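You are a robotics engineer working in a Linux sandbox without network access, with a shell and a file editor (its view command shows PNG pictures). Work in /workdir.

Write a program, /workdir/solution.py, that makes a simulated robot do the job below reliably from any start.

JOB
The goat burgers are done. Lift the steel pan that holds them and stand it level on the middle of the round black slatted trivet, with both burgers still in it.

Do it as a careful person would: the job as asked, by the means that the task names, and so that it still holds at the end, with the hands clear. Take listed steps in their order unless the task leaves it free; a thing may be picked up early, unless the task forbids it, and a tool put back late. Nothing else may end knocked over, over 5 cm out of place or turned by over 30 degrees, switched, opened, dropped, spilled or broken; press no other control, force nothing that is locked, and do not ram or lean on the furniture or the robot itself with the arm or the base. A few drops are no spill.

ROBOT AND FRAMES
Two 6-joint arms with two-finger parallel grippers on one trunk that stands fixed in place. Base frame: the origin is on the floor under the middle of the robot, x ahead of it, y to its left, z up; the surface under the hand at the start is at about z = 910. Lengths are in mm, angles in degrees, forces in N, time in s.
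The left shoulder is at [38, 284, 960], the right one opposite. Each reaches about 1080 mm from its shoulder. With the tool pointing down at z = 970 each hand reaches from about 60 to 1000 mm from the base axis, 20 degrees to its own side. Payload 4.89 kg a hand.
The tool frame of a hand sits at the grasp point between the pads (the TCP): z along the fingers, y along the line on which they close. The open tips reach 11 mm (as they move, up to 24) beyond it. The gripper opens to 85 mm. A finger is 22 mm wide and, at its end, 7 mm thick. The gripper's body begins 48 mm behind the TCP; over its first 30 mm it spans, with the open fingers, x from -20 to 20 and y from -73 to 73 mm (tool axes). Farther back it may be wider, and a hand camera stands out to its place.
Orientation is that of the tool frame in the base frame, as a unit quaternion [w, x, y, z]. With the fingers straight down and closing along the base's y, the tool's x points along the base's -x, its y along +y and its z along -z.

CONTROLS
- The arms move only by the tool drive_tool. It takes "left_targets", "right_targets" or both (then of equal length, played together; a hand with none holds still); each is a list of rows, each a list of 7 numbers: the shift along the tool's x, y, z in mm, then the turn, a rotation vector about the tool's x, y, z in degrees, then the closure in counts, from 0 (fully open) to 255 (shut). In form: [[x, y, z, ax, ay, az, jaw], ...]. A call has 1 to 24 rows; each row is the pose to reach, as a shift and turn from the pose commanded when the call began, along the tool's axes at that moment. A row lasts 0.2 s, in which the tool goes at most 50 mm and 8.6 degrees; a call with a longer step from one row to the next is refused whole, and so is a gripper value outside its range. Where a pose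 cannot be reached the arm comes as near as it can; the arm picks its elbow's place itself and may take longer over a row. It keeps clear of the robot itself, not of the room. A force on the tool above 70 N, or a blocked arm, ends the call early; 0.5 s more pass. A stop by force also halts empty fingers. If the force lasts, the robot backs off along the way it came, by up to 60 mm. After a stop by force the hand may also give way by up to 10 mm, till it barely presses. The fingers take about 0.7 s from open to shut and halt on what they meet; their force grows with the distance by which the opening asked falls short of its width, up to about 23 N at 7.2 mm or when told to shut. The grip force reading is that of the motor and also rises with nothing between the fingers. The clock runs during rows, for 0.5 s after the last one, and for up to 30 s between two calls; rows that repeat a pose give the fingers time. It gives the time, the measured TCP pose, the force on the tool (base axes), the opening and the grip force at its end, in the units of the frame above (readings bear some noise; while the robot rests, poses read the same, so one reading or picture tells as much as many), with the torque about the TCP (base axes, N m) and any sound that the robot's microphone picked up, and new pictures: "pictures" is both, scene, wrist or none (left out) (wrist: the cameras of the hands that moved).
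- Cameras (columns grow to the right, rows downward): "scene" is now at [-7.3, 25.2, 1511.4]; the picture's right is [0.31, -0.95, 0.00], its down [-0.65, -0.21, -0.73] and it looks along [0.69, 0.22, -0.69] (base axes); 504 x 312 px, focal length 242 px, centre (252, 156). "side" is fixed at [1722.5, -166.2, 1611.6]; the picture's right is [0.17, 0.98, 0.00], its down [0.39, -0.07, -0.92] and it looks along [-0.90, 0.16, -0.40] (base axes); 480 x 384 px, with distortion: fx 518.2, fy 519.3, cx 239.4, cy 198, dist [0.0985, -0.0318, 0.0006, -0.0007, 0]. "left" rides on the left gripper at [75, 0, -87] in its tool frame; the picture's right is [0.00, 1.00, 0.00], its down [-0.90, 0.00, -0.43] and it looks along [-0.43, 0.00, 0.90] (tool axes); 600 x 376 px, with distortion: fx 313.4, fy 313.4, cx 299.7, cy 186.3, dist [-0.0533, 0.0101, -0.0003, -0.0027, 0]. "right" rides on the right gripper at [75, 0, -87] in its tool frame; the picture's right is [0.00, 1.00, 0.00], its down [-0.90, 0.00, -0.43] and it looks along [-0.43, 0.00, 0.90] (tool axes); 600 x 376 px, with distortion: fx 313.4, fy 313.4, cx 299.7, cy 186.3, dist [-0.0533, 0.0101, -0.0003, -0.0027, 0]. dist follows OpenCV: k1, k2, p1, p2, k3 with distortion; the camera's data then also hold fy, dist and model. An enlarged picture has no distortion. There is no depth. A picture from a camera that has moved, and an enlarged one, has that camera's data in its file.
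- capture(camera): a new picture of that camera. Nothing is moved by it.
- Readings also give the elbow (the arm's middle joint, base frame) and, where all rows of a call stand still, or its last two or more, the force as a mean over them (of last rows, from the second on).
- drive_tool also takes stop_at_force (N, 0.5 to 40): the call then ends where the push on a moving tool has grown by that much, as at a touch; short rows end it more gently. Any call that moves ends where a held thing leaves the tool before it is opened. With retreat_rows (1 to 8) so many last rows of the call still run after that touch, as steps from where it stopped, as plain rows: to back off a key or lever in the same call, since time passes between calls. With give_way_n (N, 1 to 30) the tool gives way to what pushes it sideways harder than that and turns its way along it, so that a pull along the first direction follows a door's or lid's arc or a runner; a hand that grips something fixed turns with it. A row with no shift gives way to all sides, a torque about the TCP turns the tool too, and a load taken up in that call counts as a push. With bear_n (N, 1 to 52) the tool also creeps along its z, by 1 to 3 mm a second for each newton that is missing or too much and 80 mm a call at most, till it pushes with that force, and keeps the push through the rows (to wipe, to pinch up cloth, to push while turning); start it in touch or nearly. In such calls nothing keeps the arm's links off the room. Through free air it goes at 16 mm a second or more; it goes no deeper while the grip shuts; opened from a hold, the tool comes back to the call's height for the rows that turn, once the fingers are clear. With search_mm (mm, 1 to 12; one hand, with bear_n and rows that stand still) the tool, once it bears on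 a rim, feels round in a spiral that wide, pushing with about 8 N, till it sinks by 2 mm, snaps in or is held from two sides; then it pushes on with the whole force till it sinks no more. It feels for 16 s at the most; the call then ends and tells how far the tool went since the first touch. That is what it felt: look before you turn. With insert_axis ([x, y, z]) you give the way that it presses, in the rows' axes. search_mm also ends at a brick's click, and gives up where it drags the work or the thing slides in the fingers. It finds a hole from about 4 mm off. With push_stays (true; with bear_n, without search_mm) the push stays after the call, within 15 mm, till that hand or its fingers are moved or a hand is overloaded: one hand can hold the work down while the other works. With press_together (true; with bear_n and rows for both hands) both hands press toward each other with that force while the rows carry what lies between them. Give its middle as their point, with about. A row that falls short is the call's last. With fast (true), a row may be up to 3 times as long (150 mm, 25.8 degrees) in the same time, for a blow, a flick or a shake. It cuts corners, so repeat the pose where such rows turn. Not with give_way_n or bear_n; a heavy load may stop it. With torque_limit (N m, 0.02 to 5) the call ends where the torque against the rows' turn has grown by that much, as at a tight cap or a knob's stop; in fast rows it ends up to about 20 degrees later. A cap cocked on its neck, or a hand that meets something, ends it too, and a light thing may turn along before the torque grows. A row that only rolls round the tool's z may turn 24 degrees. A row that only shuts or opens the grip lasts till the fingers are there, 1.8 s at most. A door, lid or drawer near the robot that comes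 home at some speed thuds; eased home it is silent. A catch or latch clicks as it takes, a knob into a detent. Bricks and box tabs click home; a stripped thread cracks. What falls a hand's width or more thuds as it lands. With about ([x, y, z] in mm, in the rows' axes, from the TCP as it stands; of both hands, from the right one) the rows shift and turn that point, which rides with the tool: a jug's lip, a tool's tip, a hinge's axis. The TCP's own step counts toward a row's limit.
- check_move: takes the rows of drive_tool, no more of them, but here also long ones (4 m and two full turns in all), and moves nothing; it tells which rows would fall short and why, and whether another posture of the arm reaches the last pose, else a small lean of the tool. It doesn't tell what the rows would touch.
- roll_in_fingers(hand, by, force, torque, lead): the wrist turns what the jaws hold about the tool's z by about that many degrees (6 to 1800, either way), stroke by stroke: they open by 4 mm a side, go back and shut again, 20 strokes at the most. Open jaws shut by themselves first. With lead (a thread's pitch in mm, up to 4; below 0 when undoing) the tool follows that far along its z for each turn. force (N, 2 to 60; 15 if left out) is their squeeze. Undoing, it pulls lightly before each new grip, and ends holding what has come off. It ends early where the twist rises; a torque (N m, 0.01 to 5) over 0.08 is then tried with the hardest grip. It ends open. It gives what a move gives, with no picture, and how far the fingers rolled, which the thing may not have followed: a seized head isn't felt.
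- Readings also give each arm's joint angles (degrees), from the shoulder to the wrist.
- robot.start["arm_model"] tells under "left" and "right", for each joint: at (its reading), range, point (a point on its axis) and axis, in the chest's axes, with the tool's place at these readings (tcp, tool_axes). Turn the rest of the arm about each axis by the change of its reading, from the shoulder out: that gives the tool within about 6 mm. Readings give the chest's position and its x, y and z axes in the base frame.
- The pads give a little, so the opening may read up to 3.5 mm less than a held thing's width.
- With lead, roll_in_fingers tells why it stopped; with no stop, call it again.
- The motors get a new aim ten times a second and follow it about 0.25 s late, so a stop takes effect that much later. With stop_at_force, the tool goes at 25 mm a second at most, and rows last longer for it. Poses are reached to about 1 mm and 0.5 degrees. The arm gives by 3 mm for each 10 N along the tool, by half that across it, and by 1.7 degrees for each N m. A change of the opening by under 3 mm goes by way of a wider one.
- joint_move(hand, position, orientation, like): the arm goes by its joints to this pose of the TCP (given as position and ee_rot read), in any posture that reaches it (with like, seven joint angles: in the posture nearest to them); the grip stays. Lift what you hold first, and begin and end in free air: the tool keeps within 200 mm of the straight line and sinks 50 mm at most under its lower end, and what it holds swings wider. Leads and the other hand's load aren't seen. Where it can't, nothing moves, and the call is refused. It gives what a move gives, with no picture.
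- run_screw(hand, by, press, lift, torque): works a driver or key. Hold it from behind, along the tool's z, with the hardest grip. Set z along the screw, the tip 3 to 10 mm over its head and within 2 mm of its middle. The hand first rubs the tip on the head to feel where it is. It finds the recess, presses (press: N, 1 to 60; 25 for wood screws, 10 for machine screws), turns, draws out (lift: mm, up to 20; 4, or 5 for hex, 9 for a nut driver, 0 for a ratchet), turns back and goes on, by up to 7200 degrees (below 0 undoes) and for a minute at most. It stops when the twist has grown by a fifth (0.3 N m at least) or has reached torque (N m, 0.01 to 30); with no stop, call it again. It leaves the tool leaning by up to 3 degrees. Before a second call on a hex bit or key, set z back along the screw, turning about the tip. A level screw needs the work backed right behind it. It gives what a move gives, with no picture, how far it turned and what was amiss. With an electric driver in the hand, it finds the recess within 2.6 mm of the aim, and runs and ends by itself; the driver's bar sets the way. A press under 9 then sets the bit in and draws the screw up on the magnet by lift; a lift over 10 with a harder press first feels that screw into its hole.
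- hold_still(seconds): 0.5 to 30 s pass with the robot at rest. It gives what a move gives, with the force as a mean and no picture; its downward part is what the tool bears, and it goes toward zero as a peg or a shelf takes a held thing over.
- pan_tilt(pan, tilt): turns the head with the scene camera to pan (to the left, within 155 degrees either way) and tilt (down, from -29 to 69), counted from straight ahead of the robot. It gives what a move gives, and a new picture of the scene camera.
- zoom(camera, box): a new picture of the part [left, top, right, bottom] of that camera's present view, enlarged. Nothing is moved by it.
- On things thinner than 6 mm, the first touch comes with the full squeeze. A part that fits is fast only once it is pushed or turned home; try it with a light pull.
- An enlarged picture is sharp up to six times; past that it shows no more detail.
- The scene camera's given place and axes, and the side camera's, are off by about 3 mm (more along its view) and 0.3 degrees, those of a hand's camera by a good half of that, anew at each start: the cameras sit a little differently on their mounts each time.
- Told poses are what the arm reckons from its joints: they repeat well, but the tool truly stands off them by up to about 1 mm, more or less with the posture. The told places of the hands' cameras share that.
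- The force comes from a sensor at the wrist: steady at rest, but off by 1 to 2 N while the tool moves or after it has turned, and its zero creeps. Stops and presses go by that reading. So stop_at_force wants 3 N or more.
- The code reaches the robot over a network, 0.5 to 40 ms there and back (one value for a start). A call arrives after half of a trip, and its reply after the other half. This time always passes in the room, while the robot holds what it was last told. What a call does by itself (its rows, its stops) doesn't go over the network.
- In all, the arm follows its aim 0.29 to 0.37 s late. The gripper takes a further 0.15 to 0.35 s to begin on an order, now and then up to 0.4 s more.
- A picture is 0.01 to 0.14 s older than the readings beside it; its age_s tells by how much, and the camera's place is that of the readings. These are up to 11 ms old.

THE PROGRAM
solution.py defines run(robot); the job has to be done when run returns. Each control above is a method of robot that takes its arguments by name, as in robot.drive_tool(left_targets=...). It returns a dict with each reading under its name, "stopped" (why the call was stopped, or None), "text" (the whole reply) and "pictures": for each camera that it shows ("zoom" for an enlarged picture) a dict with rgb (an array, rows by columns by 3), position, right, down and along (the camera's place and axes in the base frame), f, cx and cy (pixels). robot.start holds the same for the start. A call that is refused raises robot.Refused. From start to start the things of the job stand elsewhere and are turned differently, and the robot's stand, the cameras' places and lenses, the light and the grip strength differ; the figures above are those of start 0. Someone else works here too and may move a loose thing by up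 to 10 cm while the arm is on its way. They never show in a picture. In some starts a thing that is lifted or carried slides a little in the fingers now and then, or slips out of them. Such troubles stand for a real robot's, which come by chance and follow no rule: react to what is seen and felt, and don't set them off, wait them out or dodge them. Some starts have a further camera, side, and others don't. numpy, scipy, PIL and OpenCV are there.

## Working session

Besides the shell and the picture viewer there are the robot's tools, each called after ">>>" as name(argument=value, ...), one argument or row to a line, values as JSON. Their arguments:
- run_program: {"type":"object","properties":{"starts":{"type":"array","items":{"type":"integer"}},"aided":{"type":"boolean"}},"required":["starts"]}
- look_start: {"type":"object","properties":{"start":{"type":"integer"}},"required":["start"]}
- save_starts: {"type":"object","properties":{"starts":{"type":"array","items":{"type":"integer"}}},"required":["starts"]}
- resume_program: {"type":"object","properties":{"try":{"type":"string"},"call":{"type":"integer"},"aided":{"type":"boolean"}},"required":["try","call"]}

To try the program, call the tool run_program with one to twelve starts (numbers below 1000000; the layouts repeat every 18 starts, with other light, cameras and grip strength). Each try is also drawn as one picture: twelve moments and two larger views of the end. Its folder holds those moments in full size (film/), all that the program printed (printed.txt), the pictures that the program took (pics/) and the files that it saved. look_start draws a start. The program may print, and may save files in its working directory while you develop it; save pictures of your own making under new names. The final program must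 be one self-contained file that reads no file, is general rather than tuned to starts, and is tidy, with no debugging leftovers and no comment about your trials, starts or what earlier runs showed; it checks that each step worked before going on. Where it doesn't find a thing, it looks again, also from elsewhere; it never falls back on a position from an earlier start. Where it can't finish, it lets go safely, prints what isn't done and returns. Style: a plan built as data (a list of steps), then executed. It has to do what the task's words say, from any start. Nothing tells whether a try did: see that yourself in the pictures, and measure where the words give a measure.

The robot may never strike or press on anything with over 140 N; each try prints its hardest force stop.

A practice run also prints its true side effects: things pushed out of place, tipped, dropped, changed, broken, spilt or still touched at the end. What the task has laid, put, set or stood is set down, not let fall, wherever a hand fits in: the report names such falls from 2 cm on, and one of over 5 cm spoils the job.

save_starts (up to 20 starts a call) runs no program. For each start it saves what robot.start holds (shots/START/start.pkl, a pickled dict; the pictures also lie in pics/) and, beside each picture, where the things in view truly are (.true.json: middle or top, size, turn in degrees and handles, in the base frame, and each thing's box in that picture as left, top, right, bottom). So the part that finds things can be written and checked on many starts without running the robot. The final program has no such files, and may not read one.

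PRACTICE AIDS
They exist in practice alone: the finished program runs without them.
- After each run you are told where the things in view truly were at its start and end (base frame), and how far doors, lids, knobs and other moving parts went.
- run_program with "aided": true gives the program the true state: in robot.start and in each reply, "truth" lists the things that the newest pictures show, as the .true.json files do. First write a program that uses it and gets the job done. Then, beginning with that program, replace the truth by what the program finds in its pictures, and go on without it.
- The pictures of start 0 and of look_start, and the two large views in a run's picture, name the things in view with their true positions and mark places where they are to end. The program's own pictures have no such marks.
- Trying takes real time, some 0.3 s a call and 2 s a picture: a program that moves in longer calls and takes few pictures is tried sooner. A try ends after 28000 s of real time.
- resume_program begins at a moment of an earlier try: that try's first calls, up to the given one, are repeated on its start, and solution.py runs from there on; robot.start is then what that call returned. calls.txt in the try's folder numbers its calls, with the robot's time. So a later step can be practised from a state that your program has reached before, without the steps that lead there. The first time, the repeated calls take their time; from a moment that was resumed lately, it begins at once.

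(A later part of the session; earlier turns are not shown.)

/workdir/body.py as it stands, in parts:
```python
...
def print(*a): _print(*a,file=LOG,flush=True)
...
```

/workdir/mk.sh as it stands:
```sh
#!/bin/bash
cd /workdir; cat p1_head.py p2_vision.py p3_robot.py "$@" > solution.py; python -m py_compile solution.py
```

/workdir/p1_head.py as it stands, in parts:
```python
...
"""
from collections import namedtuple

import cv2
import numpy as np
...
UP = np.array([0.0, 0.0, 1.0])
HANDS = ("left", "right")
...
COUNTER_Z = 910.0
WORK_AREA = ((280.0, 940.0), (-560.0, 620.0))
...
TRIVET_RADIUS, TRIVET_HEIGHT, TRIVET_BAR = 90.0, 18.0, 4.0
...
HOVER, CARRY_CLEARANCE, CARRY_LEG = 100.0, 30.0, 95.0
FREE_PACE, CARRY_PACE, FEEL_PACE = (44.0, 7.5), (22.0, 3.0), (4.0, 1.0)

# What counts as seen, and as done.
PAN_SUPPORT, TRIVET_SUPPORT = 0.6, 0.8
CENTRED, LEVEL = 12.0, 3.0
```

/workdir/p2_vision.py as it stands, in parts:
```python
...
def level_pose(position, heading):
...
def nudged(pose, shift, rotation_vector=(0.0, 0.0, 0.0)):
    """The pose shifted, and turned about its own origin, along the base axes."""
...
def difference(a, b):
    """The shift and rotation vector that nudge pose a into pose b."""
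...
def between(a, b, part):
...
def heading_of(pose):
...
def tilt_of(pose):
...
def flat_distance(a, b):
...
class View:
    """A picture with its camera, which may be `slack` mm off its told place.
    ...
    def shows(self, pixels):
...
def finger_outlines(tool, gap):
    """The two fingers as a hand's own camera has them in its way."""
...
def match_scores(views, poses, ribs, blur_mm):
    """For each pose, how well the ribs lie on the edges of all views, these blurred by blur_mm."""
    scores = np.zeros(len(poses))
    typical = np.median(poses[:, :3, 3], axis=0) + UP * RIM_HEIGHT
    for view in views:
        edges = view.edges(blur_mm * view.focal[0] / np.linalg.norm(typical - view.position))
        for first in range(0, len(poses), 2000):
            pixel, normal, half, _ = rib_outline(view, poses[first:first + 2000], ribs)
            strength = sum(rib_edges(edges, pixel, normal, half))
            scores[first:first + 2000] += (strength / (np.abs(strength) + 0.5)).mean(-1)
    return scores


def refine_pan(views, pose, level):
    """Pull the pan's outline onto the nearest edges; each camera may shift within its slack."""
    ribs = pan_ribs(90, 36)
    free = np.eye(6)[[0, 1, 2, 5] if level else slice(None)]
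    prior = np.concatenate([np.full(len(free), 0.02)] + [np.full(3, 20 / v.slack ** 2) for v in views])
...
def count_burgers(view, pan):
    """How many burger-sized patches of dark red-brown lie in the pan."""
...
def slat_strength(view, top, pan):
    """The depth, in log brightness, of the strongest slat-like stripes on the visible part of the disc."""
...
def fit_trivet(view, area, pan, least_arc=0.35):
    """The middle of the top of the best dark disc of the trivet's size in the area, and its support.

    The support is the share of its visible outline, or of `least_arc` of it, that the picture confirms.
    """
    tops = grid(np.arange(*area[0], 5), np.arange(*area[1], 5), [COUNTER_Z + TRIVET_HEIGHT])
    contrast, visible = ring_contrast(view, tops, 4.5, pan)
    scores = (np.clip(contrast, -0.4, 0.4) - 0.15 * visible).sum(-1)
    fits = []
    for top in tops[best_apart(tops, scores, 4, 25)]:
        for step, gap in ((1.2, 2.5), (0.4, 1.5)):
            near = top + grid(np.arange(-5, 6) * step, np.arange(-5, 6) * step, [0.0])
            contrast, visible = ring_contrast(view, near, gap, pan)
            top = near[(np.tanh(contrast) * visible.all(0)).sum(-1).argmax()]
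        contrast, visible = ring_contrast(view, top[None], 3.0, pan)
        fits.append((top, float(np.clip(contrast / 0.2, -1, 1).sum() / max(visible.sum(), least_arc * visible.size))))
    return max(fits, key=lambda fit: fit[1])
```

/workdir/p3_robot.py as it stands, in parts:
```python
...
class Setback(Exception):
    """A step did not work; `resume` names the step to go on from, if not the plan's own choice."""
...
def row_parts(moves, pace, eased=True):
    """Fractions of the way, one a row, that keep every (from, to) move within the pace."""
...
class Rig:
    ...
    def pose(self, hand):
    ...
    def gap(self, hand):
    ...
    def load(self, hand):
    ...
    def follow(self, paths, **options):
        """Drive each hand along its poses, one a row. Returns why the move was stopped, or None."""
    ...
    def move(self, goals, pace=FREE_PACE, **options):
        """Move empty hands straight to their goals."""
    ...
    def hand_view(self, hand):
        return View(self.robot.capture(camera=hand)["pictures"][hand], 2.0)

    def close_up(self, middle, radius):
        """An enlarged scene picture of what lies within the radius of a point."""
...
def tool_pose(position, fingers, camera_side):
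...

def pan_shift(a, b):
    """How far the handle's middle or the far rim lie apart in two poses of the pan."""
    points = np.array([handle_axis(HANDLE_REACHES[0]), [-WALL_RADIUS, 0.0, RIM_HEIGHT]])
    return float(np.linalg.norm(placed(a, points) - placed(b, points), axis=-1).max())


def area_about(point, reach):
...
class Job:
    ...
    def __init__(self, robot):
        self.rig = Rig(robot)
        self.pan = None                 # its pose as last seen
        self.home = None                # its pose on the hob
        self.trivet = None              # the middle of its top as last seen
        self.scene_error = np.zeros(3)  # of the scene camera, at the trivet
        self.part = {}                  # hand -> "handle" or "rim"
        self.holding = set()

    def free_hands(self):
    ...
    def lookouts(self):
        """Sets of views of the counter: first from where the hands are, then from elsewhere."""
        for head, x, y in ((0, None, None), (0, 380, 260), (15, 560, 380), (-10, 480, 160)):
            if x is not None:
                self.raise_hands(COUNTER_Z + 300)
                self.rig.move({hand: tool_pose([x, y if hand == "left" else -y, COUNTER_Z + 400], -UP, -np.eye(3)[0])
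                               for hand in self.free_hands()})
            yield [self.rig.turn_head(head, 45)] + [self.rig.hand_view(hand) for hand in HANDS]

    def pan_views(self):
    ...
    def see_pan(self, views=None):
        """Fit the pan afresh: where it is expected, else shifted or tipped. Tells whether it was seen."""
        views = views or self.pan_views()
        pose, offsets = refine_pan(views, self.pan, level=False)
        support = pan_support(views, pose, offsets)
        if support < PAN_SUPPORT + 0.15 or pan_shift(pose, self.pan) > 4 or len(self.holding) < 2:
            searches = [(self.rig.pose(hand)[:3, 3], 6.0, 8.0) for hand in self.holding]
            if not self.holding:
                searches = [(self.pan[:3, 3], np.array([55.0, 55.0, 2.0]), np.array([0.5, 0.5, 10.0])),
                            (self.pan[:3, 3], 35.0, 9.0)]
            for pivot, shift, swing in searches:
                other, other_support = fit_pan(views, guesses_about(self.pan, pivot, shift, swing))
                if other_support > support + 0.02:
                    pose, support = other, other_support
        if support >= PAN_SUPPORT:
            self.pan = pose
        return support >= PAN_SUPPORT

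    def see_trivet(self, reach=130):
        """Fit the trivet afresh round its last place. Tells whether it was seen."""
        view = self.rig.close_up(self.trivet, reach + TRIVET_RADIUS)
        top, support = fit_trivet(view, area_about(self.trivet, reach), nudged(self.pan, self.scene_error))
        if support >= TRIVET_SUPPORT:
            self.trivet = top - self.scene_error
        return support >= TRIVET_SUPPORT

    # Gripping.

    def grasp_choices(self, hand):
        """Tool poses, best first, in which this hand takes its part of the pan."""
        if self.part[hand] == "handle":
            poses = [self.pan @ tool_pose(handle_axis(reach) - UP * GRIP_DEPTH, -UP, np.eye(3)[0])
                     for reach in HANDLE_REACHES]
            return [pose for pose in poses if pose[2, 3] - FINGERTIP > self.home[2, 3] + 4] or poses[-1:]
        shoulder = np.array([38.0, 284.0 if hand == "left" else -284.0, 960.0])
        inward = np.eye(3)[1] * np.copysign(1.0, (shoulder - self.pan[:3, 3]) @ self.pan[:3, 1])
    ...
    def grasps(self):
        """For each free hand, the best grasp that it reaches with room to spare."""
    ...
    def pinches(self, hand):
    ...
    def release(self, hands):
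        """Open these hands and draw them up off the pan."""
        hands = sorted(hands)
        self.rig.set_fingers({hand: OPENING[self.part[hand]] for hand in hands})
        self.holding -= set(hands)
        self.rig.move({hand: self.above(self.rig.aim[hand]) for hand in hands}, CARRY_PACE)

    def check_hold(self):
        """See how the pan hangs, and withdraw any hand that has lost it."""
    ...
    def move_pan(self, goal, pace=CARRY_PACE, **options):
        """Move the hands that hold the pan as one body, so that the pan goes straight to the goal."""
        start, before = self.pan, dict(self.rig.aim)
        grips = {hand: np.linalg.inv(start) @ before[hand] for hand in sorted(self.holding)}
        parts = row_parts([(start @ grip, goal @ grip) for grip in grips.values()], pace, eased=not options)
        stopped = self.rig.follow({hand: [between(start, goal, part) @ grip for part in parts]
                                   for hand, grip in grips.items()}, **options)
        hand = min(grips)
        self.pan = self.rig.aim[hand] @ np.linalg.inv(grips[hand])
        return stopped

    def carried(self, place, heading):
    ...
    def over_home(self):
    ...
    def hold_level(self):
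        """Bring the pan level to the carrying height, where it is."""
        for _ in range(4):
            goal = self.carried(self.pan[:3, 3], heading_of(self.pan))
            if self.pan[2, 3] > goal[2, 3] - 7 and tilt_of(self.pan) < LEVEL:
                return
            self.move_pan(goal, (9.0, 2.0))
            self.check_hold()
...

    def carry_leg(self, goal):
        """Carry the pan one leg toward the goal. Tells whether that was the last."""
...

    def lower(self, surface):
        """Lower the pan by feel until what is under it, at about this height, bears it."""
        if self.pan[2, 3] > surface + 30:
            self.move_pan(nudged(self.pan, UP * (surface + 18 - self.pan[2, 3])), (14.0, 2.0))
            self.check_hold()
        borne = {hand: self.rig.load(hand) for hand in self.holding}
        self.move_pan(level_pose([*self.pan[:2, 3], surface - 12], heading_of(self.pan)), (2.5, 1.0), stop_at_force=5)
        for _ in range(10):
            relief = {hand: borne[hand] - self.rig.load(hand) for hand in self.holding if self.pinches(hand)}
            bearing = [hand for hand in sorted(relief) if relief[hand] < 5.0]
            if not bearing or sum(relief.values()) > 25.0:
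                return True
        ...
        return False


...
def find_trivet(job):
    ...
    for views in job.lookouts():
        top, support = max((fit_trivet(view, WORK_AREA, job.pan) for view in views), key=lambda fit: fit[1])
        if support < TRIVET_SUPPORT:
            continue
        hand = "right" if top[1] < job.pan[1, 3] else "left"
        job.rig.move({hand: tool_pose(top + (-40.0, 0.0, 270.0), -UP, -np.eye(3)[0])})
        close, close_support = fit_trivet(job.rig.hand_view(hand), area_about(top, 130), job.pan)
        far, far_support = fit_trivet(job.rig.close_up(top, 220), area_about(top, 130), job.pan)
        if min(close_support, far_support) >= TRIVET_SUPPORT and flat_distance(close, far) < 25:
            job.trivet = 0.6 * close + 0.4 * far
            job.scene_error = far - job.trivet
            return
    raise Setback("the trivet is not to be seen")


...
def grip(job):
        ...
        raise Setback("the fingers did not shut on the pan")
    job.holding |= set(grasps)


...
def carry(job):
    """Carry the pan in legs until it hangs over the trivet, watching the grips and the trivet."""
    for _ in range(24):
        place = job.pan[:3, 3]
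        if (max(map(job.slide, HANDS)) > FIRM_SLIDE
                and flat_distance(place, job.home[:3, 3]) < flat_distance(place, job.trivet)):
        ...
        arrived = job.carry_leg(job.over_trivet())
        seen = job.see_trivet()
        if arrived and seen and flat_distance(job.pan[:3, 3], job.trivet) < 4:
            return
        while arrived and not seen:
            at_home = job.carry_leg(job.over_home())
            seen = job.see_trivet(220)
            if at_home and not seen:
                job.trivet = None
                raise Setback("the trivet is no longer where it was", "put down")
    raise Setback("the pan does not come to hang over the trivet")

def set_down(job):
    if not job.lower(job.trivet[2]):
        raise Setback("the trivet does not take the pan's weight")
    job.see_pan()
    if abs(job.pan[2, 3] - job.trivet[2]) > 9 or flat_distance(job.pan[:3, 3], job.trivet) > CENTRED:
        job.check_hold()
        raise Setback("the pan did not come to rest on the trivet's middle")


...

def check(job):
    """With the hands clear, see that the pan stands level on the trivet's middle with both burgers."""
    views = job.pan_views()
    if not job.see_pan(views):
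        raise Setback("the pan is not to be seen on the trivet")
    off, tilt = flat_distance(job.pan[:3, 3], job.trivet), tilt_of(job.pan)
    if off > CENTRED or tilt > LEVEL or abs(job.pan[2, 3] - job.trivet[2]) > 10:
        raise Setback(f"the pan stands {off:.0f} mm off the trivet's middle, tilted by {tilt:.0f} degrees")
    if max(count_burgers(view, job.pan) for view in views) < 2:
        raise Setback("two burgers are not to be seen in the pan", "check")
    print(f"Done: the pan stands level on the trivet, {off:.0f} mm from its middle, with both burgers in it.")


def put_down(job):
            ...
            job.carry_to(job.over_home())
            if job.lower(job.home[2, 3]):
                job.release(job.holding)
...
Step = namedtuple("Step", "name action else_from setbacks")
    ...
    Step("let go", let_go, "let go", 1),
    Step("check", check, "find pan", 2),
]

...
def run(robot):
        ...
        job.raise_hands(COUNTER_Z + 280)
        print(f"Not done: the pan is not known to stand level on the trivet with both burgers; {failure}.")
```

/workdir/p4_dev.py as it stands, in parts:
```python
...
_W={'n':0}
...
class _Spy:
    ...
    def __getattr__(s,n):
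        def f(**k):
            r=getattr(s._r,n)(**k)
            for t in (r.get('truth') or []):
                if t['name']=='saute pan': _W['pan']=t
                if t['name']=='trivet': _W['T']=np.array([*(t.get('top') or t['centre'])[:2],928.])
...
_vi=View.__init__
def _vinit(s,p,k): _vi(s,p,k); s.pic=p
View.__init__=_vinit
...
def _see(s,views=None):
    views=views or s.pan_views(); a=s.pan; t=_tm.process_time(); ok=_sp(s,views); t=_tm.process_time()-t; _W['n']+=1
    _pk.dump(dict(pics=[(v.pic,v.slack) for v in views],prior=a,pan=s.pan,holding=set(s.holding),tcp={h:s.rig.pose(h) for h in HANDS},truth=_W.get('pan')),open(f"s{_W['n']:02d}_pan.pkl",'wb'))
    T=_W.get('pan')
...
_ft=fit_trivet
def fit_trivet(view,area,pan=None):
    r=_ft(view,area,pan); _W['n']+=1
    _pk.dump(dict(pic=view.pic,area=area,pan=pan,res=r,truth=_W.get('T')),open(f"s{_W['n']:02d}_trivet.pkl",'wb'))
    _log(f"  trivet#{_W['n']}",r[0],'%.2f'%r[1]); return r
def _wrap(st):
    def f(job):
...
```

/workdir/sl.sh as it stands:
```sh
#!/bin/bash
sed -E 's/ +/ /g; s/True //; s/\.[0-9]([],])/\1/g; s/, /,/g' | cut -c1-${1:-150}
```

```bash
cd /workdir && python - <<'EOF'
import re
def sub(path, pairs):
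    s=open(path).read()
    for a,b in pairs:
        assert s.count(a)==1,(path,a,s.count(a))
        s=s.replace(a,b)
    open(path,'w').write(s)

sub('p1_head.py',[
("FREE_PACE, CARRY_PACE, FEEL_PACE = (44.0, 7.5), (22.0, 3.0), (4.0, 1.0)",
 "FREE_PACE, CARRY_PACE, LIFT_PACE = (44.0, 7.5), (22.0, 3.0), (9.0, 2.0)\nFEEL_PACE, LANDING_PACE = (4.8, 1.0), (2.5, 1.0)"),
("PAN_SUPPORT, TRIVET_SUPPORT = 0.6, 0.8","PAN_SUPPORT, TRIVET_SUPPORT, SLAT_STRENGTH = 0.6, 0.8, 0.1"),
])
sub('p2_vision.py',[
("""    return max(fits, key=lambda fit: fit[1])
""","""    return max(fits, key=lambda fit: fit[1])


def spot_trivet(view, area, pan):
    \"\"\"The middle of the trivet's top if both its outline and its slats show in the area, else None.\"\"\"
    top, support = fit_trivet(view, area, pan)
    return top if support >= TRIVET_SUPPORT and slat_strength(view, top, pan) >= SLAT_STRENGTH else None
""")])
sub('p3_robot.py',[
("""        return View(self.robot.capture(camera=hand)["pictures"][hand], 2.0)
""","""        picture = self.robot.capture(camera=hand)["pictures"][hand]
        return View(picture, 2.0, finger_outlines(self.pose(hand), self.gap(hand)))
"""),
("""        self.pan = None                 # its pose as last seen
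""","""        self.pan = None                 # its pose as last seen
        self.support = 1.0              # of that sighting
"""),
("""        self.holding = set()
""","""        self.holding = {}               # hand -> its pose in the pan's frame when it took hold
"""),
("""        if support < PAN_SUPPORT + 0.15 or pan_shift(pose, self.pan) > 4 or len(self.holding) < 2:
""","""        if support < max(PAN_SUPPORT, self.support - 0.07) or pan_shift(pose, self.pan) > 4 or len(self.holding) < 2:
"""),
("""            self.pan = pose
        return support >= PAN_SUPPORT
""","""            self.pan, self.support = pose, support
        return support >= PAN_SUPPORT
"""),
("""        \"\"\"Fit the trivet afresh round its last place. Tells whether it was seen.\"\"\"
        view = self.rig.close_up(self.trivet, reach + TRIVET_RADIUS)
        top, support = fit_trivet(view, area_about(self.trivet, reach), nudged(self.pan, self.scene_error))
        if support >= TRIVET_SUPPORT:
            self.trivet = top - self.scene_error
        return support >= TRIVET_SUPPORT
""","""        \"\"\"Look for the trivet round its last place, and follow it if it has been moved. Tells whether it was seen.

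        Under the pan only its near edge shows, which can confirm its place but not give a new one.
        \"\"\"
        view = self.rig.close_up(self.trivet, reach + TRIVET_RADIUS)
        expected, pan = self.trivet + self.scene_error, nudged(self.pan, self.scene_error)
        top = spot_trivet(view, area_about(expected, reach), pan)
        if top is None:
            edge, support = fit_trivet(view, area_about(expected, 35), pan, least_arc=0.15)
            return support >= TRIVET_SUPPORT and flat_distance(edge, expected) < 5
        if flat_distance(top, expected) > 3:
            self.trivet = top - self.scene_error
        return True
"""),
("""        self.holding -= set(hands)
""","""        self.holding = {hand: grip for hand, grip in self.holding.items() if hand not in hands}
"""),
("""        \"\"\"Move the hands that hold the pan as one body, so that the pan goes straight to the goal.\"\"\"
        start, before = self.pan, dict(self.rig.aim)
        grips = {hand: np.linalg.inv(start) @ before[hand] for hand in sorted(self.holding)}
        parts = row_parts([(start @ grip, goal @ grip) for grip in grips.values()], pace, eased=not options)
        stopped = self.rig.follow({hand: [between(start, goal, part) @ grip for part in parts]
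                                   for hand, grip in grips.items()}, **options)
        hand = min(grips)
        self.pan = self.rig.aim[hand] @ np.linalg.inv(grips[hand])
        return stopped
""","""        \"\"\"Move both hands so that the pan goes straight to the goal, undoing any dip it has taken in the fingers.\"\"\"
        start = self.pan
        grips = {hand: np.linalg.inv(start) @ self.rig.aim[hand] for hand in HANDS}
        dips = {hand: difference(grips[hand], self.holding[hand])[1] * (0, 1, 0) for hand in HANDS}

        def tool(hand, part):
            return between(start, goal, part) @ nudged(grips[hand], 0.0, dips[hand] * part)

        parts = row_parts([(tool(hand, 0), tool(hand, 1)) for hand in HANDS], pace, eased=not options)
        stopped = self.rig.follow({hand: [tool(hand, part) for part in parts] for hand in HANDS}, **options)
        done = min(np.linspace(0, 1, 51), key=lambda part: sum(
            np.linalg.norm((tool(hand, part) - self.rig.aim[hand])[:3, 3]) for hand in HANDS)) if stopped else 1.0
        self.pan = between(start, goal, done)
        return stopped
"""),
("self.move_pan(goal, (9.0, 2.0))","self.move_pan(goal, LIFT_PACE)"),
("""    def lower(self, surface):
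        \"\"\"Lower the pan by feel until what is under it, at about this height, bears it.\"\"\"
        if self.pan[2, 3] > surface + 30:
            self.move_pan(nudged(self.pan, UP * (surface + 18 - self.pan[2, 3])), (14.0, 2.0))
            self.check_hold()
        borne = {hand: self.rig.load(hand) for hand in self.holding}
        self.move_pan(level_pose([*self.pan[:2, 3], surface - 12], heading_of(self.pan)), (2.5, 1.0), stop_at_force=5)
        for _ in range(10):
            relief = {hand: borne[hand] - self.rig.load(hand) for hand in self.holding if self.pinches(hand)}
            bearing = [hand for hand in sorted(relief) if relief[hand] < 5.0]
""","""    def lower(self, place):
        \"\"\"Lower the pan onto this place by feel. Tells whether the hands were relieved of it there.\"\"\"
        heading = heading_of(self.pan)
        stopped = self.move_pan(level_pose(place + 16 * UP, heading), FEEL_PACE, stop_at_force=6)
        self.check_hold()
        if stopped:
            return False
        borne = {hand: self.rig.load(hand) for hand in HANDS}
        self.move_pan(level_pose(place - 12 * UP, heading), LANDING_PACE, stop_at_force=5)
        for _ in range(10):
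            relief = {hand: borne[hand] - self.rig.load(hand) for hand in HANDS if self.pinches(hand)}
            bearing = [hand for hand in relief if relief[hand] < 5.0 and self.rig.load(hand) > 3.0]
"""),
("""        top, support = max((fit_trivet(view, WORK_AREA, job.pan) for view in views), key=lambda fit: fit[1])
        if support < TRIVET_SUPPORT:
            continue
        hand = "right" if top[1] < job.pan[1, 3] else "left"
        job.rig.move({hand: tool_pose(top + (-40.0, 0.0, 270.0), -UP, -np.eye(3)[0])})
        close, close_support = fit_trivet(job.rig.hand_view(hand), area_about(top, 130), job.pan)
        far, far_support = fit_trivet(job.rig.close_up(top, 220), area_about(top, 130), job.pan)
        if min(close_support, far_support) >= TRIVET_SUPPORT and flat_distance(close, far) < 25:
            job.trivet = 0.6 * close + 0.4 * far
            job.scene_error = far - job.trivet
            return
""","""        for view in views:
            top = spot_trivet(view, WORK_AREA, job.pan)
            if top is None:
                continue
            hand = "right" if top[1] < job.pan[1, 3] else "left"
            job.rig.move({hand: pointing_down(top + (-40.0, 0.0, 270.0))})
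            close, far = (spot_trivet(other, area_about(top, 130), job.pan)
                          for other in (job.rig.hand_view(hand), job.rig.close_up(top, 220)))
            if close is not None and far is not None and flat_distance(close, far) < 25:
                job.trivet = 0.6 * close + 0.4 * far
                job.scene_error = far - job.trivet
                return
"""),
("""                self.rig.move({hand: tool_pose([x, y if hand == "left" else -y, COUNTER_Z + 400], -UP, -np.eye(3)[0])
""","""                self.rig.move({hand: pointing_down([x, y if hand == "left" else -y, COUNTER_Z + 400])
"""),
("""def pan_shift(a, b):""","""def pointing_down(position):
    return tool_pose(position, -UP, -np.eye(3)[0])


def pan_shift(a, b):"""),
("""    job.holding |= set(grasps)
""","""    job.holding.update({hand: np.linalg.inv(expected) @ pose for hand, pose in grasps.items()})
"""),
("""    for _ in range(24):
        place = job.pan[:3, 3]
""","""    rechecked = None
    for _ in range(14):
        place = job.pan[:3, 3]
"""),
("""        seen = job.see_trivet()
        if arrived and seen and flat_distance(job.pan[:3, 3], job.trivet) < 4:
            return
        while arrived and not seen:
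            at_home = job.carry_leg(job.over_home())
            seen = job.see_trivet(220)
            if at_home and not seen:
                job.trivet = None
                raise Setback("the trivet is no longer where it was", "put down")
""","""        certain = job.see_trivet() or (rechecked is not None and flat_distance(rechecked, job.trivet) < 8)
        if arrived and not certain:
            rechecked = job.trivet
            job.uncover_trivet()
        elif arrived and flat_distance(job.pan[:3, 3], job.trivet) < 8:
            return
"""),
("""    def lower(self, place):""","""    def uncover_trivet(self):
        \"\"\"Carry the pan back toward the hob until the trivet shows.\"\"\"
        for _ in range(12):
            at_home = self.carry_leg(self.over_home())
            if self.see_trivet(220):
                return
            if at_home:
                break
        self.trivet = None
        raise Setback("the trivet is no longer where it was", "put down")

    def lower(self, place):"""),
("""    if not job.lower(job.trivet[2]):
        raise Setback("the trivet does not take the pan's weight")
    job.see_pan()
    if abs(job.pan[2, 3] - job.trivet[2]) > 9 or flat_distance(job.pan[:3, 3], job.trivet) > CENTRED:
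        job.check_hold()
        raise Setback("the pan did not come to rest on the trivet's middle")
""","""    if not job.lower(job.trivet):
        raise Setback("the trivet does not take the pan's weight")
    job.see_pan()
    if job.misplacement():
        job.check_hold()
        raise Setback(f"the pan did not come to rest as it should: {job.misplacement()}")
"""),
("""def check(job):
    \"\"\"With the hands clear, see that the pan stands level on the trivet's middle with both burgers.\"\"\"
    views = job.pan_views()
    if not job.see_pan(views):
        raise Setback("the pan is not to be seen on the trivet")
    off, tilt = flat_distance(job.pan[:3, 3], job.trivet), tilt_of(job.pan)
    if off > CENTRED or tilt > LEVEL or abs(job.pan[2, 3] - job.trivet[2]) > 10:
        raise Setback(f"the pan stands {off:.0f} mm off the trivet's middle, tilted by {tilt:.0f} degrees")
    if max(count_burgers(view, job.pan) for view in views) < 2:
        raise Setback("two burgers are not to be seen in the pan", "check")
    print(f"Done: the pan stands level on the trivet, {off:.0f} mm from its middle, with both burgers in it.")
""","""def check_pan(job):
    \"\"\"With the hands clear, see that the pan stands level on the trivet's middle.\"\"\"
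    if not job.see_pan():
        raise Setback("the pan is not to be seen on the trivet")
    if not job.in_place():
        raise Setback(f"the pan stands {job.standing()}")


def check_burgers(job):
    for views in chain([job.pan_views()], job.lookouts()):
        if any(count_burgers(view, job.pan) == 2 for view in views):
            return
    raise Setback("two burgers are not to be seen in the pan")
"""),
("""    if job.misplacement():
        job.check_hold()
        raise Setback(f"the pan did not come to rest as it should: {job.misplacement()}")
""","""    if not job.in_place():
        job.check_hold()
        raise Setback(f"the pan came to rest {job.standing()}")
"""),
("""    # Gripping.
""","""    def in_place(self):
        return (flat_distance(self.pan[:3, 3], self.trivet) < CENTRED and tilt_of(self.pan) < LEVEL
                and abs(self.pan[2, 3] - self.trivet[2]) < RESTING)

    def standing(self):
        return (f"{flat_distance(self.pan[:3, 3], self.trivet):.0f} mm from the trivet's middle, "
                f"{self.pan[2, 3] - self.trivet[2]:+.0f} mm from its top and tilted by {tilt_of(self.pan):.1f} degrees")

    # Gripping.
"""),
("if job.lower(job.home[2, 3]):","if job.lower(job.home[:3, 3]):"),
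("""    Step("check", check, "find pan", 2),
""","""    Step("check pan", check_pan, "find pan", 2),
    Step("check burgers", check_burgers, "check burgers", 0),
"""),
("""{failure}.")
""","""{failure}.")
    else:
        print(f"Done: the pan stands {job.standing()}, with both burgers in it.")
"""),
])
sub('p1_head.py',[("from collections import namedtuple\n","from collections import namedtuple\nfrom itertools import chain\n"),
("CENTRED, LEVEL = 12.0, 3.0","CENTRED, RESTING, LEVEL = 10.0, 9.0, 2.5")])
s=open('p4_dev.py').read()
s=s.replace("def _vinit(s,p,k): _vi(s,p,k); s.pic=p","def _vinit(s,p,k,c=()): _vi(s,p,k,c); s.pic=p; s.cov=c")
s=s.replace("(v.pic,v.slack)","(v.pic,v.slack,v.cov)")
s=s.replace("def fit_trivet(view,area,pan=None):\n    r=_ft(view,area,pan)","def fit_trivet(view,area,pan,**k):\n    r=_ft(view,area,pan,**k)")
s=s.replace("dict(pic=view.pic,area","dict(pic=view.pic,cov=view.cov,k=k,area")
s=s.replace("""r[0],'%.2f'%r[1]); return r""","""r[0],'%.2f'%r[1],'slat %.2f'%slat_strength(view,r[0],pan),*k); return r""")
s=s.replace("""        def f(**k):
""","""        def f(**k):
            _W['calls']=_W.get('calls',0)+1
            if _W['calls']>400: raise SystemExit('call cap')
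""")
open('p4_dev.py','w').write(s)
EOF
./mk.sh p4_dev.py && echo ok
```

```text
ok
```

>>> run_program(
  starts=[6,9,11,12],
  aided=true,
)

```text
start 6: the program ran to its end; ended at 51 s after 74 calls; force stops 0; side effects: none; picture: runs/007_start6/film.png
truly, at the start (base frame, mm): saute pan middle [543.0, 280.0, 1045.0], turned 137.0 degrees; trivet top [528.0, -169.0, 928.0], turned -101.0 degrees; trivet middle [528.0, -169.0, 919.0], turned -101.0 degrees; induction hob minus key middle [438.0, 187.0, 971.0], slid to -0.0 (shut 0.0, open 2.0); goat burger middle [629.0, 245.0, 991.0]; induction hob plus key middle [438.0, 137.0, 971.0], slid to -0.0 (shut 0.0, open 2.0); goat burger middle [651.0, 154.0, 991.0]; induction hob middle [596.0, 192.0, 940.0], turned 90.0 degrees; induction hob power key middle [438.0, 87.0, 971.0], slid to -0.0 (shut 0.0, open 2.0); induction hob plug middle [850.0, -313.0, 978.0], turned -180.0 degrees; induction hob cord middle [806.0, -118.0, 917.0]; dip spoon middle [676.0, 476.0, 949.0], turned -138.0 degrees; utensil drawer middle [584.0, -80.0, 779.0], slid to 0.0 (shut 0.0, open 420.0); lid middle [885.0, 112.0, 1157.0], turned 85.0 degrees
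truly, at the end (base frame, mm): saute pan middle [493.0, -51.0, 1002.0], turned 105.0 degrees; trivet top [528.0, -169.0, 928.0], turned -101.0 degrees; induction hob power key middle [438.0, 87.0, 971.0], slid to -0.0 (shut 0.0, open 2.0); induction hob plus key middle [438.0, 137.0, 971.0], slid to -0.0 (shut 0.0, open 2.0); goat burger middle [518.0, -215.0, 948.0]; induction hob minus key middle [438.0, 187.0, 971.0], slid to -0.0 (shut 0.0, open 2.0); goat burger middle [548.0, -126.0, 948.0]; trivet middle [528.0, -169.0, 919.0], turned -101.0 degrees; induction hob middle [596.0, 192.0, 940.0], turned 90.0 degrees; induction hob plug middle [850.0, -313.0, 978.0], turned -180.0 degrees; induction hob cord middle [806.0, -118.0, 917.0]; lid middle [885.0, 112.0, 1157.0], turned 85.0 degrees; utensil drawer middle [584.0, -80.0, 779.0], slid to 0.0 (shut 0.0, open 420.0)
truly, parts that move: induction hob minus key slides from 0 (shut) to 2 (open) mm: -0 at the start, -0 to -0 on the way, -0 at the end; induction hob plus key slides from 0 (shut) to 2 (open) mm: -0 at the start, -0 to -0 on the way, -0 at the end; induction hob power key slides from 0 (shut) to 2 (open) mm: -0 at the start, -0 to -0 on the way, -0 at the end; utensil drawer slides from 0 (shut) to 420 (open) mm: 0 at the start, 0 to 0 on the way, 0 at the end; cutlery drawer slides from 0 (shut) to 420 (open) mm: 0 at the start, 0 to 0 on the way, 0 at the end
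Done: the pan stands 1 mm from the trivet's middle, +1 mm from its top and tilted by 0.7 degrees, with both burgers in it.

start 9: the program ran to its end; ended at 150 s after 157 calls; force stops 0; side effects: none; picture: runs/007_start9/film.png
truly, at the start (base frame, mm): saute pan middle [593.0, 280.0, 1045.0], turned 137.0 degrees; trivet top [552.0, -189.0, 928.0], turned -54.0 degrees; induction hob minus key middle [488.0, 187.0, 971.0], slid to -0.0 (shut 0.0, open 2.0); induction hob plus key middle [488.0, 137.0, 971.0], slid to -0.0 (shut 0.0, open 2.0); induction hob power key middle [488.0, 87.0, 971.0], slid to -0.0 (shut 0.0, open 2.0); goat burger middle [679.0, 245.0, 991.0]; goat burger middle [701.0, 154.0, 991.0]; induction hob middle [646.0, 192.0, 940.0], turned 90.0 degrees; trivet middle [552.0, -189.0, 919.0], turned -54.0 degrees; lid middle [935.0, 112.0, 1157.0], turned 85.0 degrees; dip spoon middle [726.0, 476.0, 949.0], turned -138.0 degrees
truly, at the end (base frame, mm): saute pan middle [572.0, 10.0, 992.0], turned 103.0 degrees; trivet top [552.0, -189.0, 928.0], turned -54.0 degrees; induction hob minus key middle [488.0, 187.0, 971.0], slid to -0.0 (shut 0.0, open 2.0); induction hob plus key middle [488.0, 137.0, 971.0], slid to -0.0 (shut 0.0, open 2.0); goat burger middle [590.0, -157.0, 953.0]; induction hob power key middle [488.0, 87.0, 971.0], slid to -0.0 (shut 0.0, open 2.0); trivet middle [552.0, -189.0, 919.0], turned -54.0 degrees; goat burger middle [616.0, -64.0, 942.0]; induction hob middle [646.0, 192.0, 940.0], turned 90.0 degrees; induction hob plug middle [900.0, -313.0, 978.0], turned -180.0 degrees; induction hob cord middle [856.0, -118.0, 917.0]; utensil drawer middle [634.0, -80.0,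 779.0], slid to 0.0 (shut 0.0, open 420.0)
truly, parts that move: induction hob minus key slides from 0 (shut) to 2 (open) mm: -0 at the start, -0 to -0 on the way, -0 at the end; induction hob plus key slides from 0 (shut) to 2 (open) mm: -0 at the start, -0 to -0 on the way, -0 at the end; induction hob power key slides from 0 (shut) to 2 (open) mm: -0 at the start, -0 to -0 on the way, -0 at the end; cutlery drawer slides from 0 (shut) to 420 (open) mm: 0 at the start, 0 to 0 on the way, 0 at the end; utensil drawer slides from 0 (shut) to 420 (open) mm: 0 at the start, 0 to 0 on the way, 0 at the end
At the step 'lift', the pan is out of the left hand; going on from 'find pan'.
At the step 'carry', the pan is out of the left hand; going on from 'find pan'.
At the step 'carry', the pan is out of the left hand; going on from 'find pan'.
At the step 'grip', the fingers did not come round the pan; going on from 'find pan'.
At the step 'grip', the fingers did not come round the pan; going on from 'find pan'.
At the step 'grip', the fingers did not come round the pan; going on from 'find pan'.
At the step 'grip', the fingers did not come round the pan; going on from 'find pan'.
At the step 'grip', the fingers did not come round the pan; going on from 'find pan'.
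Not done: the pan is not known to stand level on the trivet with both burgers; at the step 'grip', the fingers did not come round the pan.

start 11: the program ran to its end; ended at 52 s after 76 calls; force stops 0; side effects: none; picture: runs/007_start11/film.png
truly, at the start (base frame, mm): saute pan middle [543.0, 330.0, 1045.0], turned 137.0 degrees; trivet top [610.0, -100.0, 928.0], turned -32.0 degrees; induction hob minus key middle [438.0, 237.0, 971.0], slid to -0.0 (shut 0.0, open 2.0); induction hob plus key middle [438.0, 187.0, 971.0], slid to -0.0 (shut 0.0, open 2.0); induction hob power key middle [438.0, 137.0, 971.0], slid to -0.0 (shut 0.0, open 2.0); goat burger middle [629.0, 295.0, 991.0]; trivet middle [610.0, -100.0, 919.0], turned -32.0 degrees; goat burger middle [651.0, 204.0, 991.0]; induction hob middle [596.0, 242.0, 940.0], turned 90.0 degrees
truly, at the end (base frame, mm): saute pan middle [571.0, 14.0, 1002.0], turned 105.0 degrees; trivet top [610.0, -100.0, 928.0], turned -32.0 degrees; induction hob power key middle [438.0, 137.0, 971.0], slid to -0.0 (shut 0.0, open 2.0); goat burger middle [594.0, -151.0, 948.0]; induction hob plus key middle [438.0, 187.0, 971.0], slid to -0.0 (shut 0.0, open 2.0); induction hob minus key middle [438.0, 237.0, 971.0], slid to -0.0 (shut 0.0, open 2.0); induction hob middle [596.0, 242.0, 940.0], turned 90.0 degrees; goat burger middle [625.0, -62.0, 948.0]; trivet middle [610.0, -100.0, 919.0], turned -32.0 degrees; induction hob plug middle [850.0, -263.0, 978.0], turned -180.0 degrees; lid middle [885.0, 162.0, 1157.0], turned 85.0 degrees; induction hob cord middle [806.0, -68.0, 917.0]; oil bottle middle [885.0, 162.0, 1036.0], turned 85.0 degrees; utensil drawer middle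 [584.0, -30.0, 779.0], slid to 0.0 (shut 0.0, open 420.0); pepper mill middle [990.0, -40.0, 1000.0], turned 90.0 degrees
truly, parts that move: induction hob minus key slides from 0 (shut) to 2 (open) mm: -0 at the start, -0 to -0 on the way, -0 at the end; induction hob plus key slides from 0 (shut) to 2 (open) mm: -0 at the start, -0 to -0 on the way, -0 at the end; induction hob power key slides from 0 (shut) to 2 (open) mm: -0 at the start, -0 to -0 on the way, -0 at the end; utensil drawer slides from 0 (shut) to 420 (open) mm: 0 at the start, 0 to 0 on the way, 0 at the end; cutlery drawer slides from 0 (shut) to 420 (open) mm: 0 at the start, 0 to 0 on the way, 0 at the end
Done: the pan stands 2 mm from the trivet's middle, +1 mm from its top and tilted by 0.5 degrees, with both burgers in it.

start 12: the program ran to its end; ended at 58 s after 81 calls; force stops 0; side effects: none; picture: runs/007_start12/film.png
truly, at the start (base frame, mm): saute pan middle [593.0, 280.0, 1045.0], turned 137.0 degrees; trivet top [658.0, -118.0, 928.0], turned 134.0 degrees; induction hob minus key middle [488.0, 187.0, 971.0], slid to -0.0 (shut 0.0, open 2.0); induction hob plus key middle [488.0, 137.0, 971.0], slid to -0.0 (shut 0.0, open 2.0); goat burger middle [679.0, 245.0, 991.0]; induction hob power key middle [488.0, 87.0, 971.0], slid to -0.0 (shut 0.0, open 2.0); induction hob middle [646.0, 192.0, 940.0], turned 90.0 degrees; goat burger middle [701.0, 154.0, 991.0]; trivet middle [658.0, -118.0, 919.0], turned 134.0 degrees; dip spoon middle [726.0, 476.0, 949.0], turned -138.0 degrees
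truly, at the end (base frame, mm): saute pan middle [625.0, 0.0, 1002.0], turned 105.0 degrees; trivet top [658.0, -118.0, 928.0], turned 134.0 degrees; induction hob power key middle [488.0, 87.0, 971.0], slid to -0.0 (shut 0.0, open 2.0); induction hob plus key middle [488.0, 137.0, 971.0], slid to -0.0 (shut 0.0, open 2.0); goat burger middle [649.0, -165.0, 948.0]; induction hob minus key middle [488.0, 187.0, 971.0], slid to -0.0 (shut 0.0, open 2.0); induction hob middle [646.0, 192.0, 940.0], turned 90.0 degrees; goat burger middle [680.0, -76.0, 948.0]; trivet middle [658.0, -118.0, 919.0], turned 134.0 degrees; induction hob plug middle [900.0, -313.0, 978.0], turned -180.0 degrees; lid middle [935.0, 112.0, 1157.0], turned 85.0 degrees; induction hob cord middle [856.0, -118.0, 917.0]; oil bottle middle [935.0, 112.0, 1036.0], turned 85.0 degrees; pepper mill middle [1040.0, -90.0, 1000.0], turned 90.0 degrees; utensil drawer middle [634.0, -80.0, 779.0], slid to 0.0 (shut 0.0, open 420.0)
truly, parts that move: induction hob minus key slides from 0 (shut) to 2 (open) mm: -0 at the start, -0 to -0 on the way, -0 at the end; induction hob plus key slides from 0 (shut) to 2 (open) mm: -0 at the start, -0 to -0 on the way, -0 at the end; induction hob power key slides from 0 (shut) to 2 (open) mm: -0 at the start, -0 to -0 on the way, -0 at the end; utensil drawer slides from 0 (shut) to 420 (open) mm: 0 at the start, 0 to 0 on the way, 0 at the end; cutlery drawer slides from 0 (shut) to 420 (open) mm: 0 at the start, 0 to 0 on the way, 0 at the end
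Done: the pan stands 0 mm from the trivet's middle, +3 mm from its top and tilted by 0.6 degrees, with both burgers in it.
```

```bash
cd /workdir && cat runs/007_start9/log.txt | head -112 | ./sl.sh 160
```

```text
STEP put down
STEP find pan
 pan#1 [681.6 197.6 969] h137.7 t0.4 moved 2.2 sup 0.96 slide [] 1.3s ERR [-2. 0.5 -1] 137.0 0
STEP find trivet
 trivet#2 [ 549.4 -191.2 928. ] 1.00 slat 0.25
 t 7.5 l [520,209,1201] F[0,-0,0] g85.2/0 | r [510,-191,1198] F[-0,-0,0] g85.2/0
 trivet#3 [ 551.8 -188.8 928. ] 1.00 slat 0.12
 trivet#4 [ 551. -191.2 928. ] 0.97 slat 0.38
STEP hover
 t 11.6 l [530,337,1147] F[-1,0,-1] g66.4/0 | r [774,112,1134] F[0,0,-2] g38.0/0
 pan#5 [684. 197.7 969] h137.9 t0.2 moved 2.8 sup 0.97 slide [] 1.2s ERR [-0.1 -0. -1] 137.0 0
STEP grip
 t 17.9 l [531,335,1047] F[0,-0,0] g66.4/0 | r [778,113,1034] F[-0,0,0] g38.0/0
 pan#6 [684.1 196.1 969] h137.7 t0.3 moved 1.9 sup 0.85 slide [] 1.2s ERR [ 0.4 -1. -1] 137.0 0
 t 21.0 l [531,335,1047] F[2,2,1] g24.4/23 | r [778,112,1034] F[0,-0,-0] g6.0/23
STEP lift
 t 23.2 l [532,334,1078] F[-0,-0,0] g0.0/18 | r [779,112,1062] F[0,-1,-8] g6.8/22
 t 24.9 l [532,334,1078] F[-0,-0,0] g66.4/0 | r [779,112,1062] F[0,-1,-8] g6.8/23
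 t 27.1 l [531,334,1178] F[0,-0,-0] g66.4/0 | r [779,112,1062] F[0,-1,-8] g6.8/23
SETBACK Setback('the pan is out of the left hand')
STEP find pan
 pan#7 [690.9 193.3 979] h137.1 t7.0 moved 45.3 sup 0.91 slide [3] 0.7s ERR [ 0.9 -0.1 -5] 136.0 7
STEP find trivet
STEP hover
 t 29.1 l [528,348,1132] F[-0,-0,0] g66.4/0 | r [779,112,1062] F[1,-2,-8] g6.8/23
 pan#8 [691.6 192.4 981] h137.1 t7.0 moved 2.3 sup 0.92 slide [1] 0.7s ERR [ 1.6 -0.9 -3] 136.0 7
STEP grip
 t 34.9 l [535,338,1034] F[-0,-0,-0] g66.4/0 | r [779,112,1062] F[0,-1,-8] g6.8/23
 pan#9 [690.5 192.2 981] h137.0 t6.8 moved 1.3 sup 0.86 slide [2] 0.7s ERR [ 0.9 -1.1 -2] 136.0 6
 t 37.5 l [536,338,1034] F[-0,0,0] g24.4/23 | r [779,112,1062] F[0,-1,-8] g6.8/22
STEP lift
 t 39.8 l [541,332,1076] F[3,-0,-7] g24.4/23 | r [783,106,1065] F[-3,1,-8] g5.6/21
 pan#10 [ 690.6 191.1 1000] h137.1 t0.0 moved 1.8 sup 0.73 slide [-3,1] 1.2s ERR [ 1. -1.5 -1] 136.0 0
STEP carry
 t 43.4 l [530,271,1075] F[2,-0,-6] g24.4/23 | r [745,20,1065] F[-1,0,-8] g5.6/22
 pan#11 [663.7 114.4 996] h130.4 t1.8 moved 8.1 sup 0.79 slide [4,1] 1.2s ERR [ 0.1 -1. -1] 130.0 2
 trivet#12 [ 550.8 -191.2 928. ] 0.97 slat 0.38
 t 47.1 l [521,211,1077] F[0,0,-0] g0.0/17 | r [710,-62,1066] F[2,-2,-6] g6.8/22
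 ! stopped in row 7 (left hand): the held thing left the tool; the commanded pose is now the measured one
 t 49.1 l [521,212,1077] F[-0,-0,-0] g65.6/0 | r [710,-61,1066] F[1,-2,-6] g6.4/23
 t 51.2 l [518,211,1178] F[-0,0,-0] g65.6/0 | r [710,-61,1066] F[1,-2,-7] g6.4/23
SETBACK Setback('the pan is out of the left hand')
STEP find pan
 pan#13 [645.8 38.3 983. ] h120.1 t7.4 moved 44.7 sup 0.92 slide [2] 0.6s ERR [-0.9 -0.9 -2] 120.0 7
STEP find trivet
STEP hover
 t 53.1 l [534,235,1134] F[-0,0,-0] g65.6/0 | r [710,-61,1066] F[2,-2,-6] g6.4/22
 pan#14 [646.1 38.3 983] h120.3 t7.1 moved 1.1 sup 0.92 slide [3] 0.6s ERR [-0.9 -1.3 -2] 120.0 7
STEP grip
 t 58.9 l [539,223,1035] F[0,0,-0] g65.6/0 | r [710,-61,1066] F[2,-1,-7] g6.4/23
 pan#15 [646.3 37.7 984] h120.3 t7.0 moved 2.2 sup 0.87 slide [2] 0.5s ERR [-0.6 -2. -0] 120.0 7
 t 61.6 l [539,223,1035] F[0,0,-0] g24.4/23 | r [710,-61,1066] F[2,-1,-7] g6.4/23
STEP lift
 t 63.7 l [542,215,1075] F[1,-1,-7] g24.4/23 | r [713,-69,1065] F[-1,0,-8] g4.4/21
 pan#16 [645.7 38.7 996. ] h120.5 t0.2 moved 4.1 sup 0.83 slide [1,4] 1.2s ERR [-0.7 -0.7 -4. ] 120.0 0
STEP carry
 t 67.7 l [527,148,1076] F[0,1,-8] g24.4/23 | r [671,-151,1066] F[-0,-1,-6] g4.4/21
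 pan#17 [613.7 -38.2 997] h115.2 t0.2 moved 1.0 sup 0.81 slide [0,3] 0.0s ERR [-0.3 -1.1 -2] 115.0 0
 trivet#18 [ 550.8 -191.2 928. ] 0.96 slat 0.39
 t 70.4 l [513,79,1078] F[-0,0,-0] g0.0/19 | r [630,-231,1067] F[-0,-1,-8] g6.8/23
 ! stopped in row 7 (left hand): the held thing left the tool; the commanded pose is now the measured one
 t 72.3 l [513,79,1077] F[0,0,-0] g66.4/0 | r [630,-230,1067] F[0,-2,-8] g6.8/23
 t 74.4 l [513,79,1179] F[0,0,-0] g66.4/0 | r [630,-230,1067] F[-0,-2,-8] g6.8/23
SETBACK Setback('the pan is out of the left hand')
STEP find pan
 pan#19 [ 601.8 -128. 957] h105.5 t16.3 moved 101.6 sup 0.88 slide [12] 0.6s ERR [-0.7 -0. -1] 105.0 16
STEP find trivet
STEP hover
 t 77.2 l [491,195,1082] F[-0,-0,-0] g66.4/0 | r [630,-230,1067] F[0,-4,-8] g6.8/23
 pan#20 [ 600.6 -127.8 956] h105.4 t16.1 moved 1.4 sup 0.88 slide [14] 0.6s ERR [-1.6 0.1 -1] 105.0 16
STEP grip
 t 82.9 l [506,174,992] F[-0,0,1] g66.4/0 | r [630,-230,1067] F[-0,-1,-8] g6.8/23
 ! stopped in row 21 (left hand): the force on the tool changed by as much as was asked; the commanded pose now lies on the row's line,as far along as the tool 
 t 84.1 l [506,174,992] F[0,0,0] g66.4/0 | r [630,-230,1067] F[0,-1,-8] g6.8/23
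 t 86.2 l [490,195,1088] F[0,0,-0] g66.4/0 | r [630,-230,1067] F[-0,-0,-8] g6.8/22
SETBACK Setback('the fingers did not come round the pan')
STEP find pan
 pan#21 [ 600.4 -127.4 956] h105.3 t16.2 moved 0.7 sup 0.88 slide [13] 0.6s ERR [-1.5 0.6 -1] 105.0 16
STEP find trivet
STEP hover
 t 88.1 l [491,195,1082] F[0,0,-0] g66.4/0 | r [630,-230,1067] F[-0,-0,-8] g6.8/23
 pan#22 [ 600.7 -127.8 956] h105.3 t16.1 moved 0.6 sup 0.89 slide [14] 0.6s ERR [-1.3 0.1 -1] 105.0 16
STEP grip
 t 94.0 l [506,174,992] F[-0,0,1] g66.4/1 | r [630,-230,1067] F[0,-1,-8] g6.8/23
 ! stopped in row 21 (left hand): the force on the tool changed by as much as was asked; the commanded pose now lies on the row's line,as far along as the tool 
 t 95.1 l [506,174,992] F[-0,0,1] g66.4/0 | r [630,-230,1067] F[-0,-1,-8] g6.8/22
 t 97.2 l [490,196,1088] F[0,-0,-0] g66.4/0 | r [630,-230,1067] F[0,-1,-8] g6.8/23
SETBACK Setback('the fingers did not come round the pan')
STEP find pan
 pan#23 [ 600.6 -127.4 956] h105.4 t16.0 moved 0.5 sup 0.89 slide [14] 0.6s ERR [-1.5 0.5 -1] 105.0 16
STEP find trivet
STEP hover
 t 99.2 l [491,195,1082] F[0,-0,0] g66.4/0 | r [630,-230,1067] F[0,-1,-8] g6.8/22
 pan#24 [ 600.1 -127.6 956] h105.3 t16.1 moved 0.8 sup 0.89 slide [13] 0.6s ERR [-1.8 0.4 -1] 105.0 16
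STEP grip
 t 105.0 l [506,174,992] F[0,-0,2] g66.4/1 | r [630,-230,1067] F[-0,-1,-8] g6.8/23
 ! stopped in row 21 (left hand): the force on the tool changed by as much as was asked; the commanded pose now lies on the row's line,as far along as the tool 
 t 106.1 l [506,174,992] F[-0,-0,2] g66.4/0 | r [630,-230,1067] F[-0,-1,-8] g6.8/22
 t 108.2 l [490,196,1088] F[-0,0,0] g66.4/0 | r [630,-230,1067] F[-0,-1,-8] g6.8/23
SETBACK Setback('the fingers did not come round the pan')
STEP find pan
 pan#25 [ 600.5 -127.5 956] h105.4 t16.0 moved 0.7 sup 0.88 slide [14] 0.6s ERR [-1.5 0.3 -1] 105.0 16
STEP find trivet
STEP hover
 t 110.2 l [492,195,1082] F[-0,0,0] g66.4/0 | r [630,-230,1067] F[-0,-1,-8] g6.8/23
 pan#26 [ 600. -128.2 956] h105.2 t16.2 moved 1.2 sup 0.88 slide [13] 0.6s ERR [-1.5 0. -1] 105.0 16
STEP grip
 t 116.2 l [507,174,992] F[0,-0,1] g66.4/1 | r [630,-230,1067] F[-0,-1,-8] g6.8/23
 ! stopped in row 22 (left hand): the force on the tool changed by as much as was asked; the commanded pose now lies on the row's line,as far along as the tool 
 t 117.3 l [506,174,992] F[0,0,1] g66.4/0 | r [630,-230,1067] F[-0,-1,-8] g6.8/23
 t 119.4 l [491,196,1089] F[0,0,-0] g66.4/0 | r [630,-230,1067] F[-0,-1,-8] g6.8/23
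SETBACK Setback('the fingers did not come round the pan')
```

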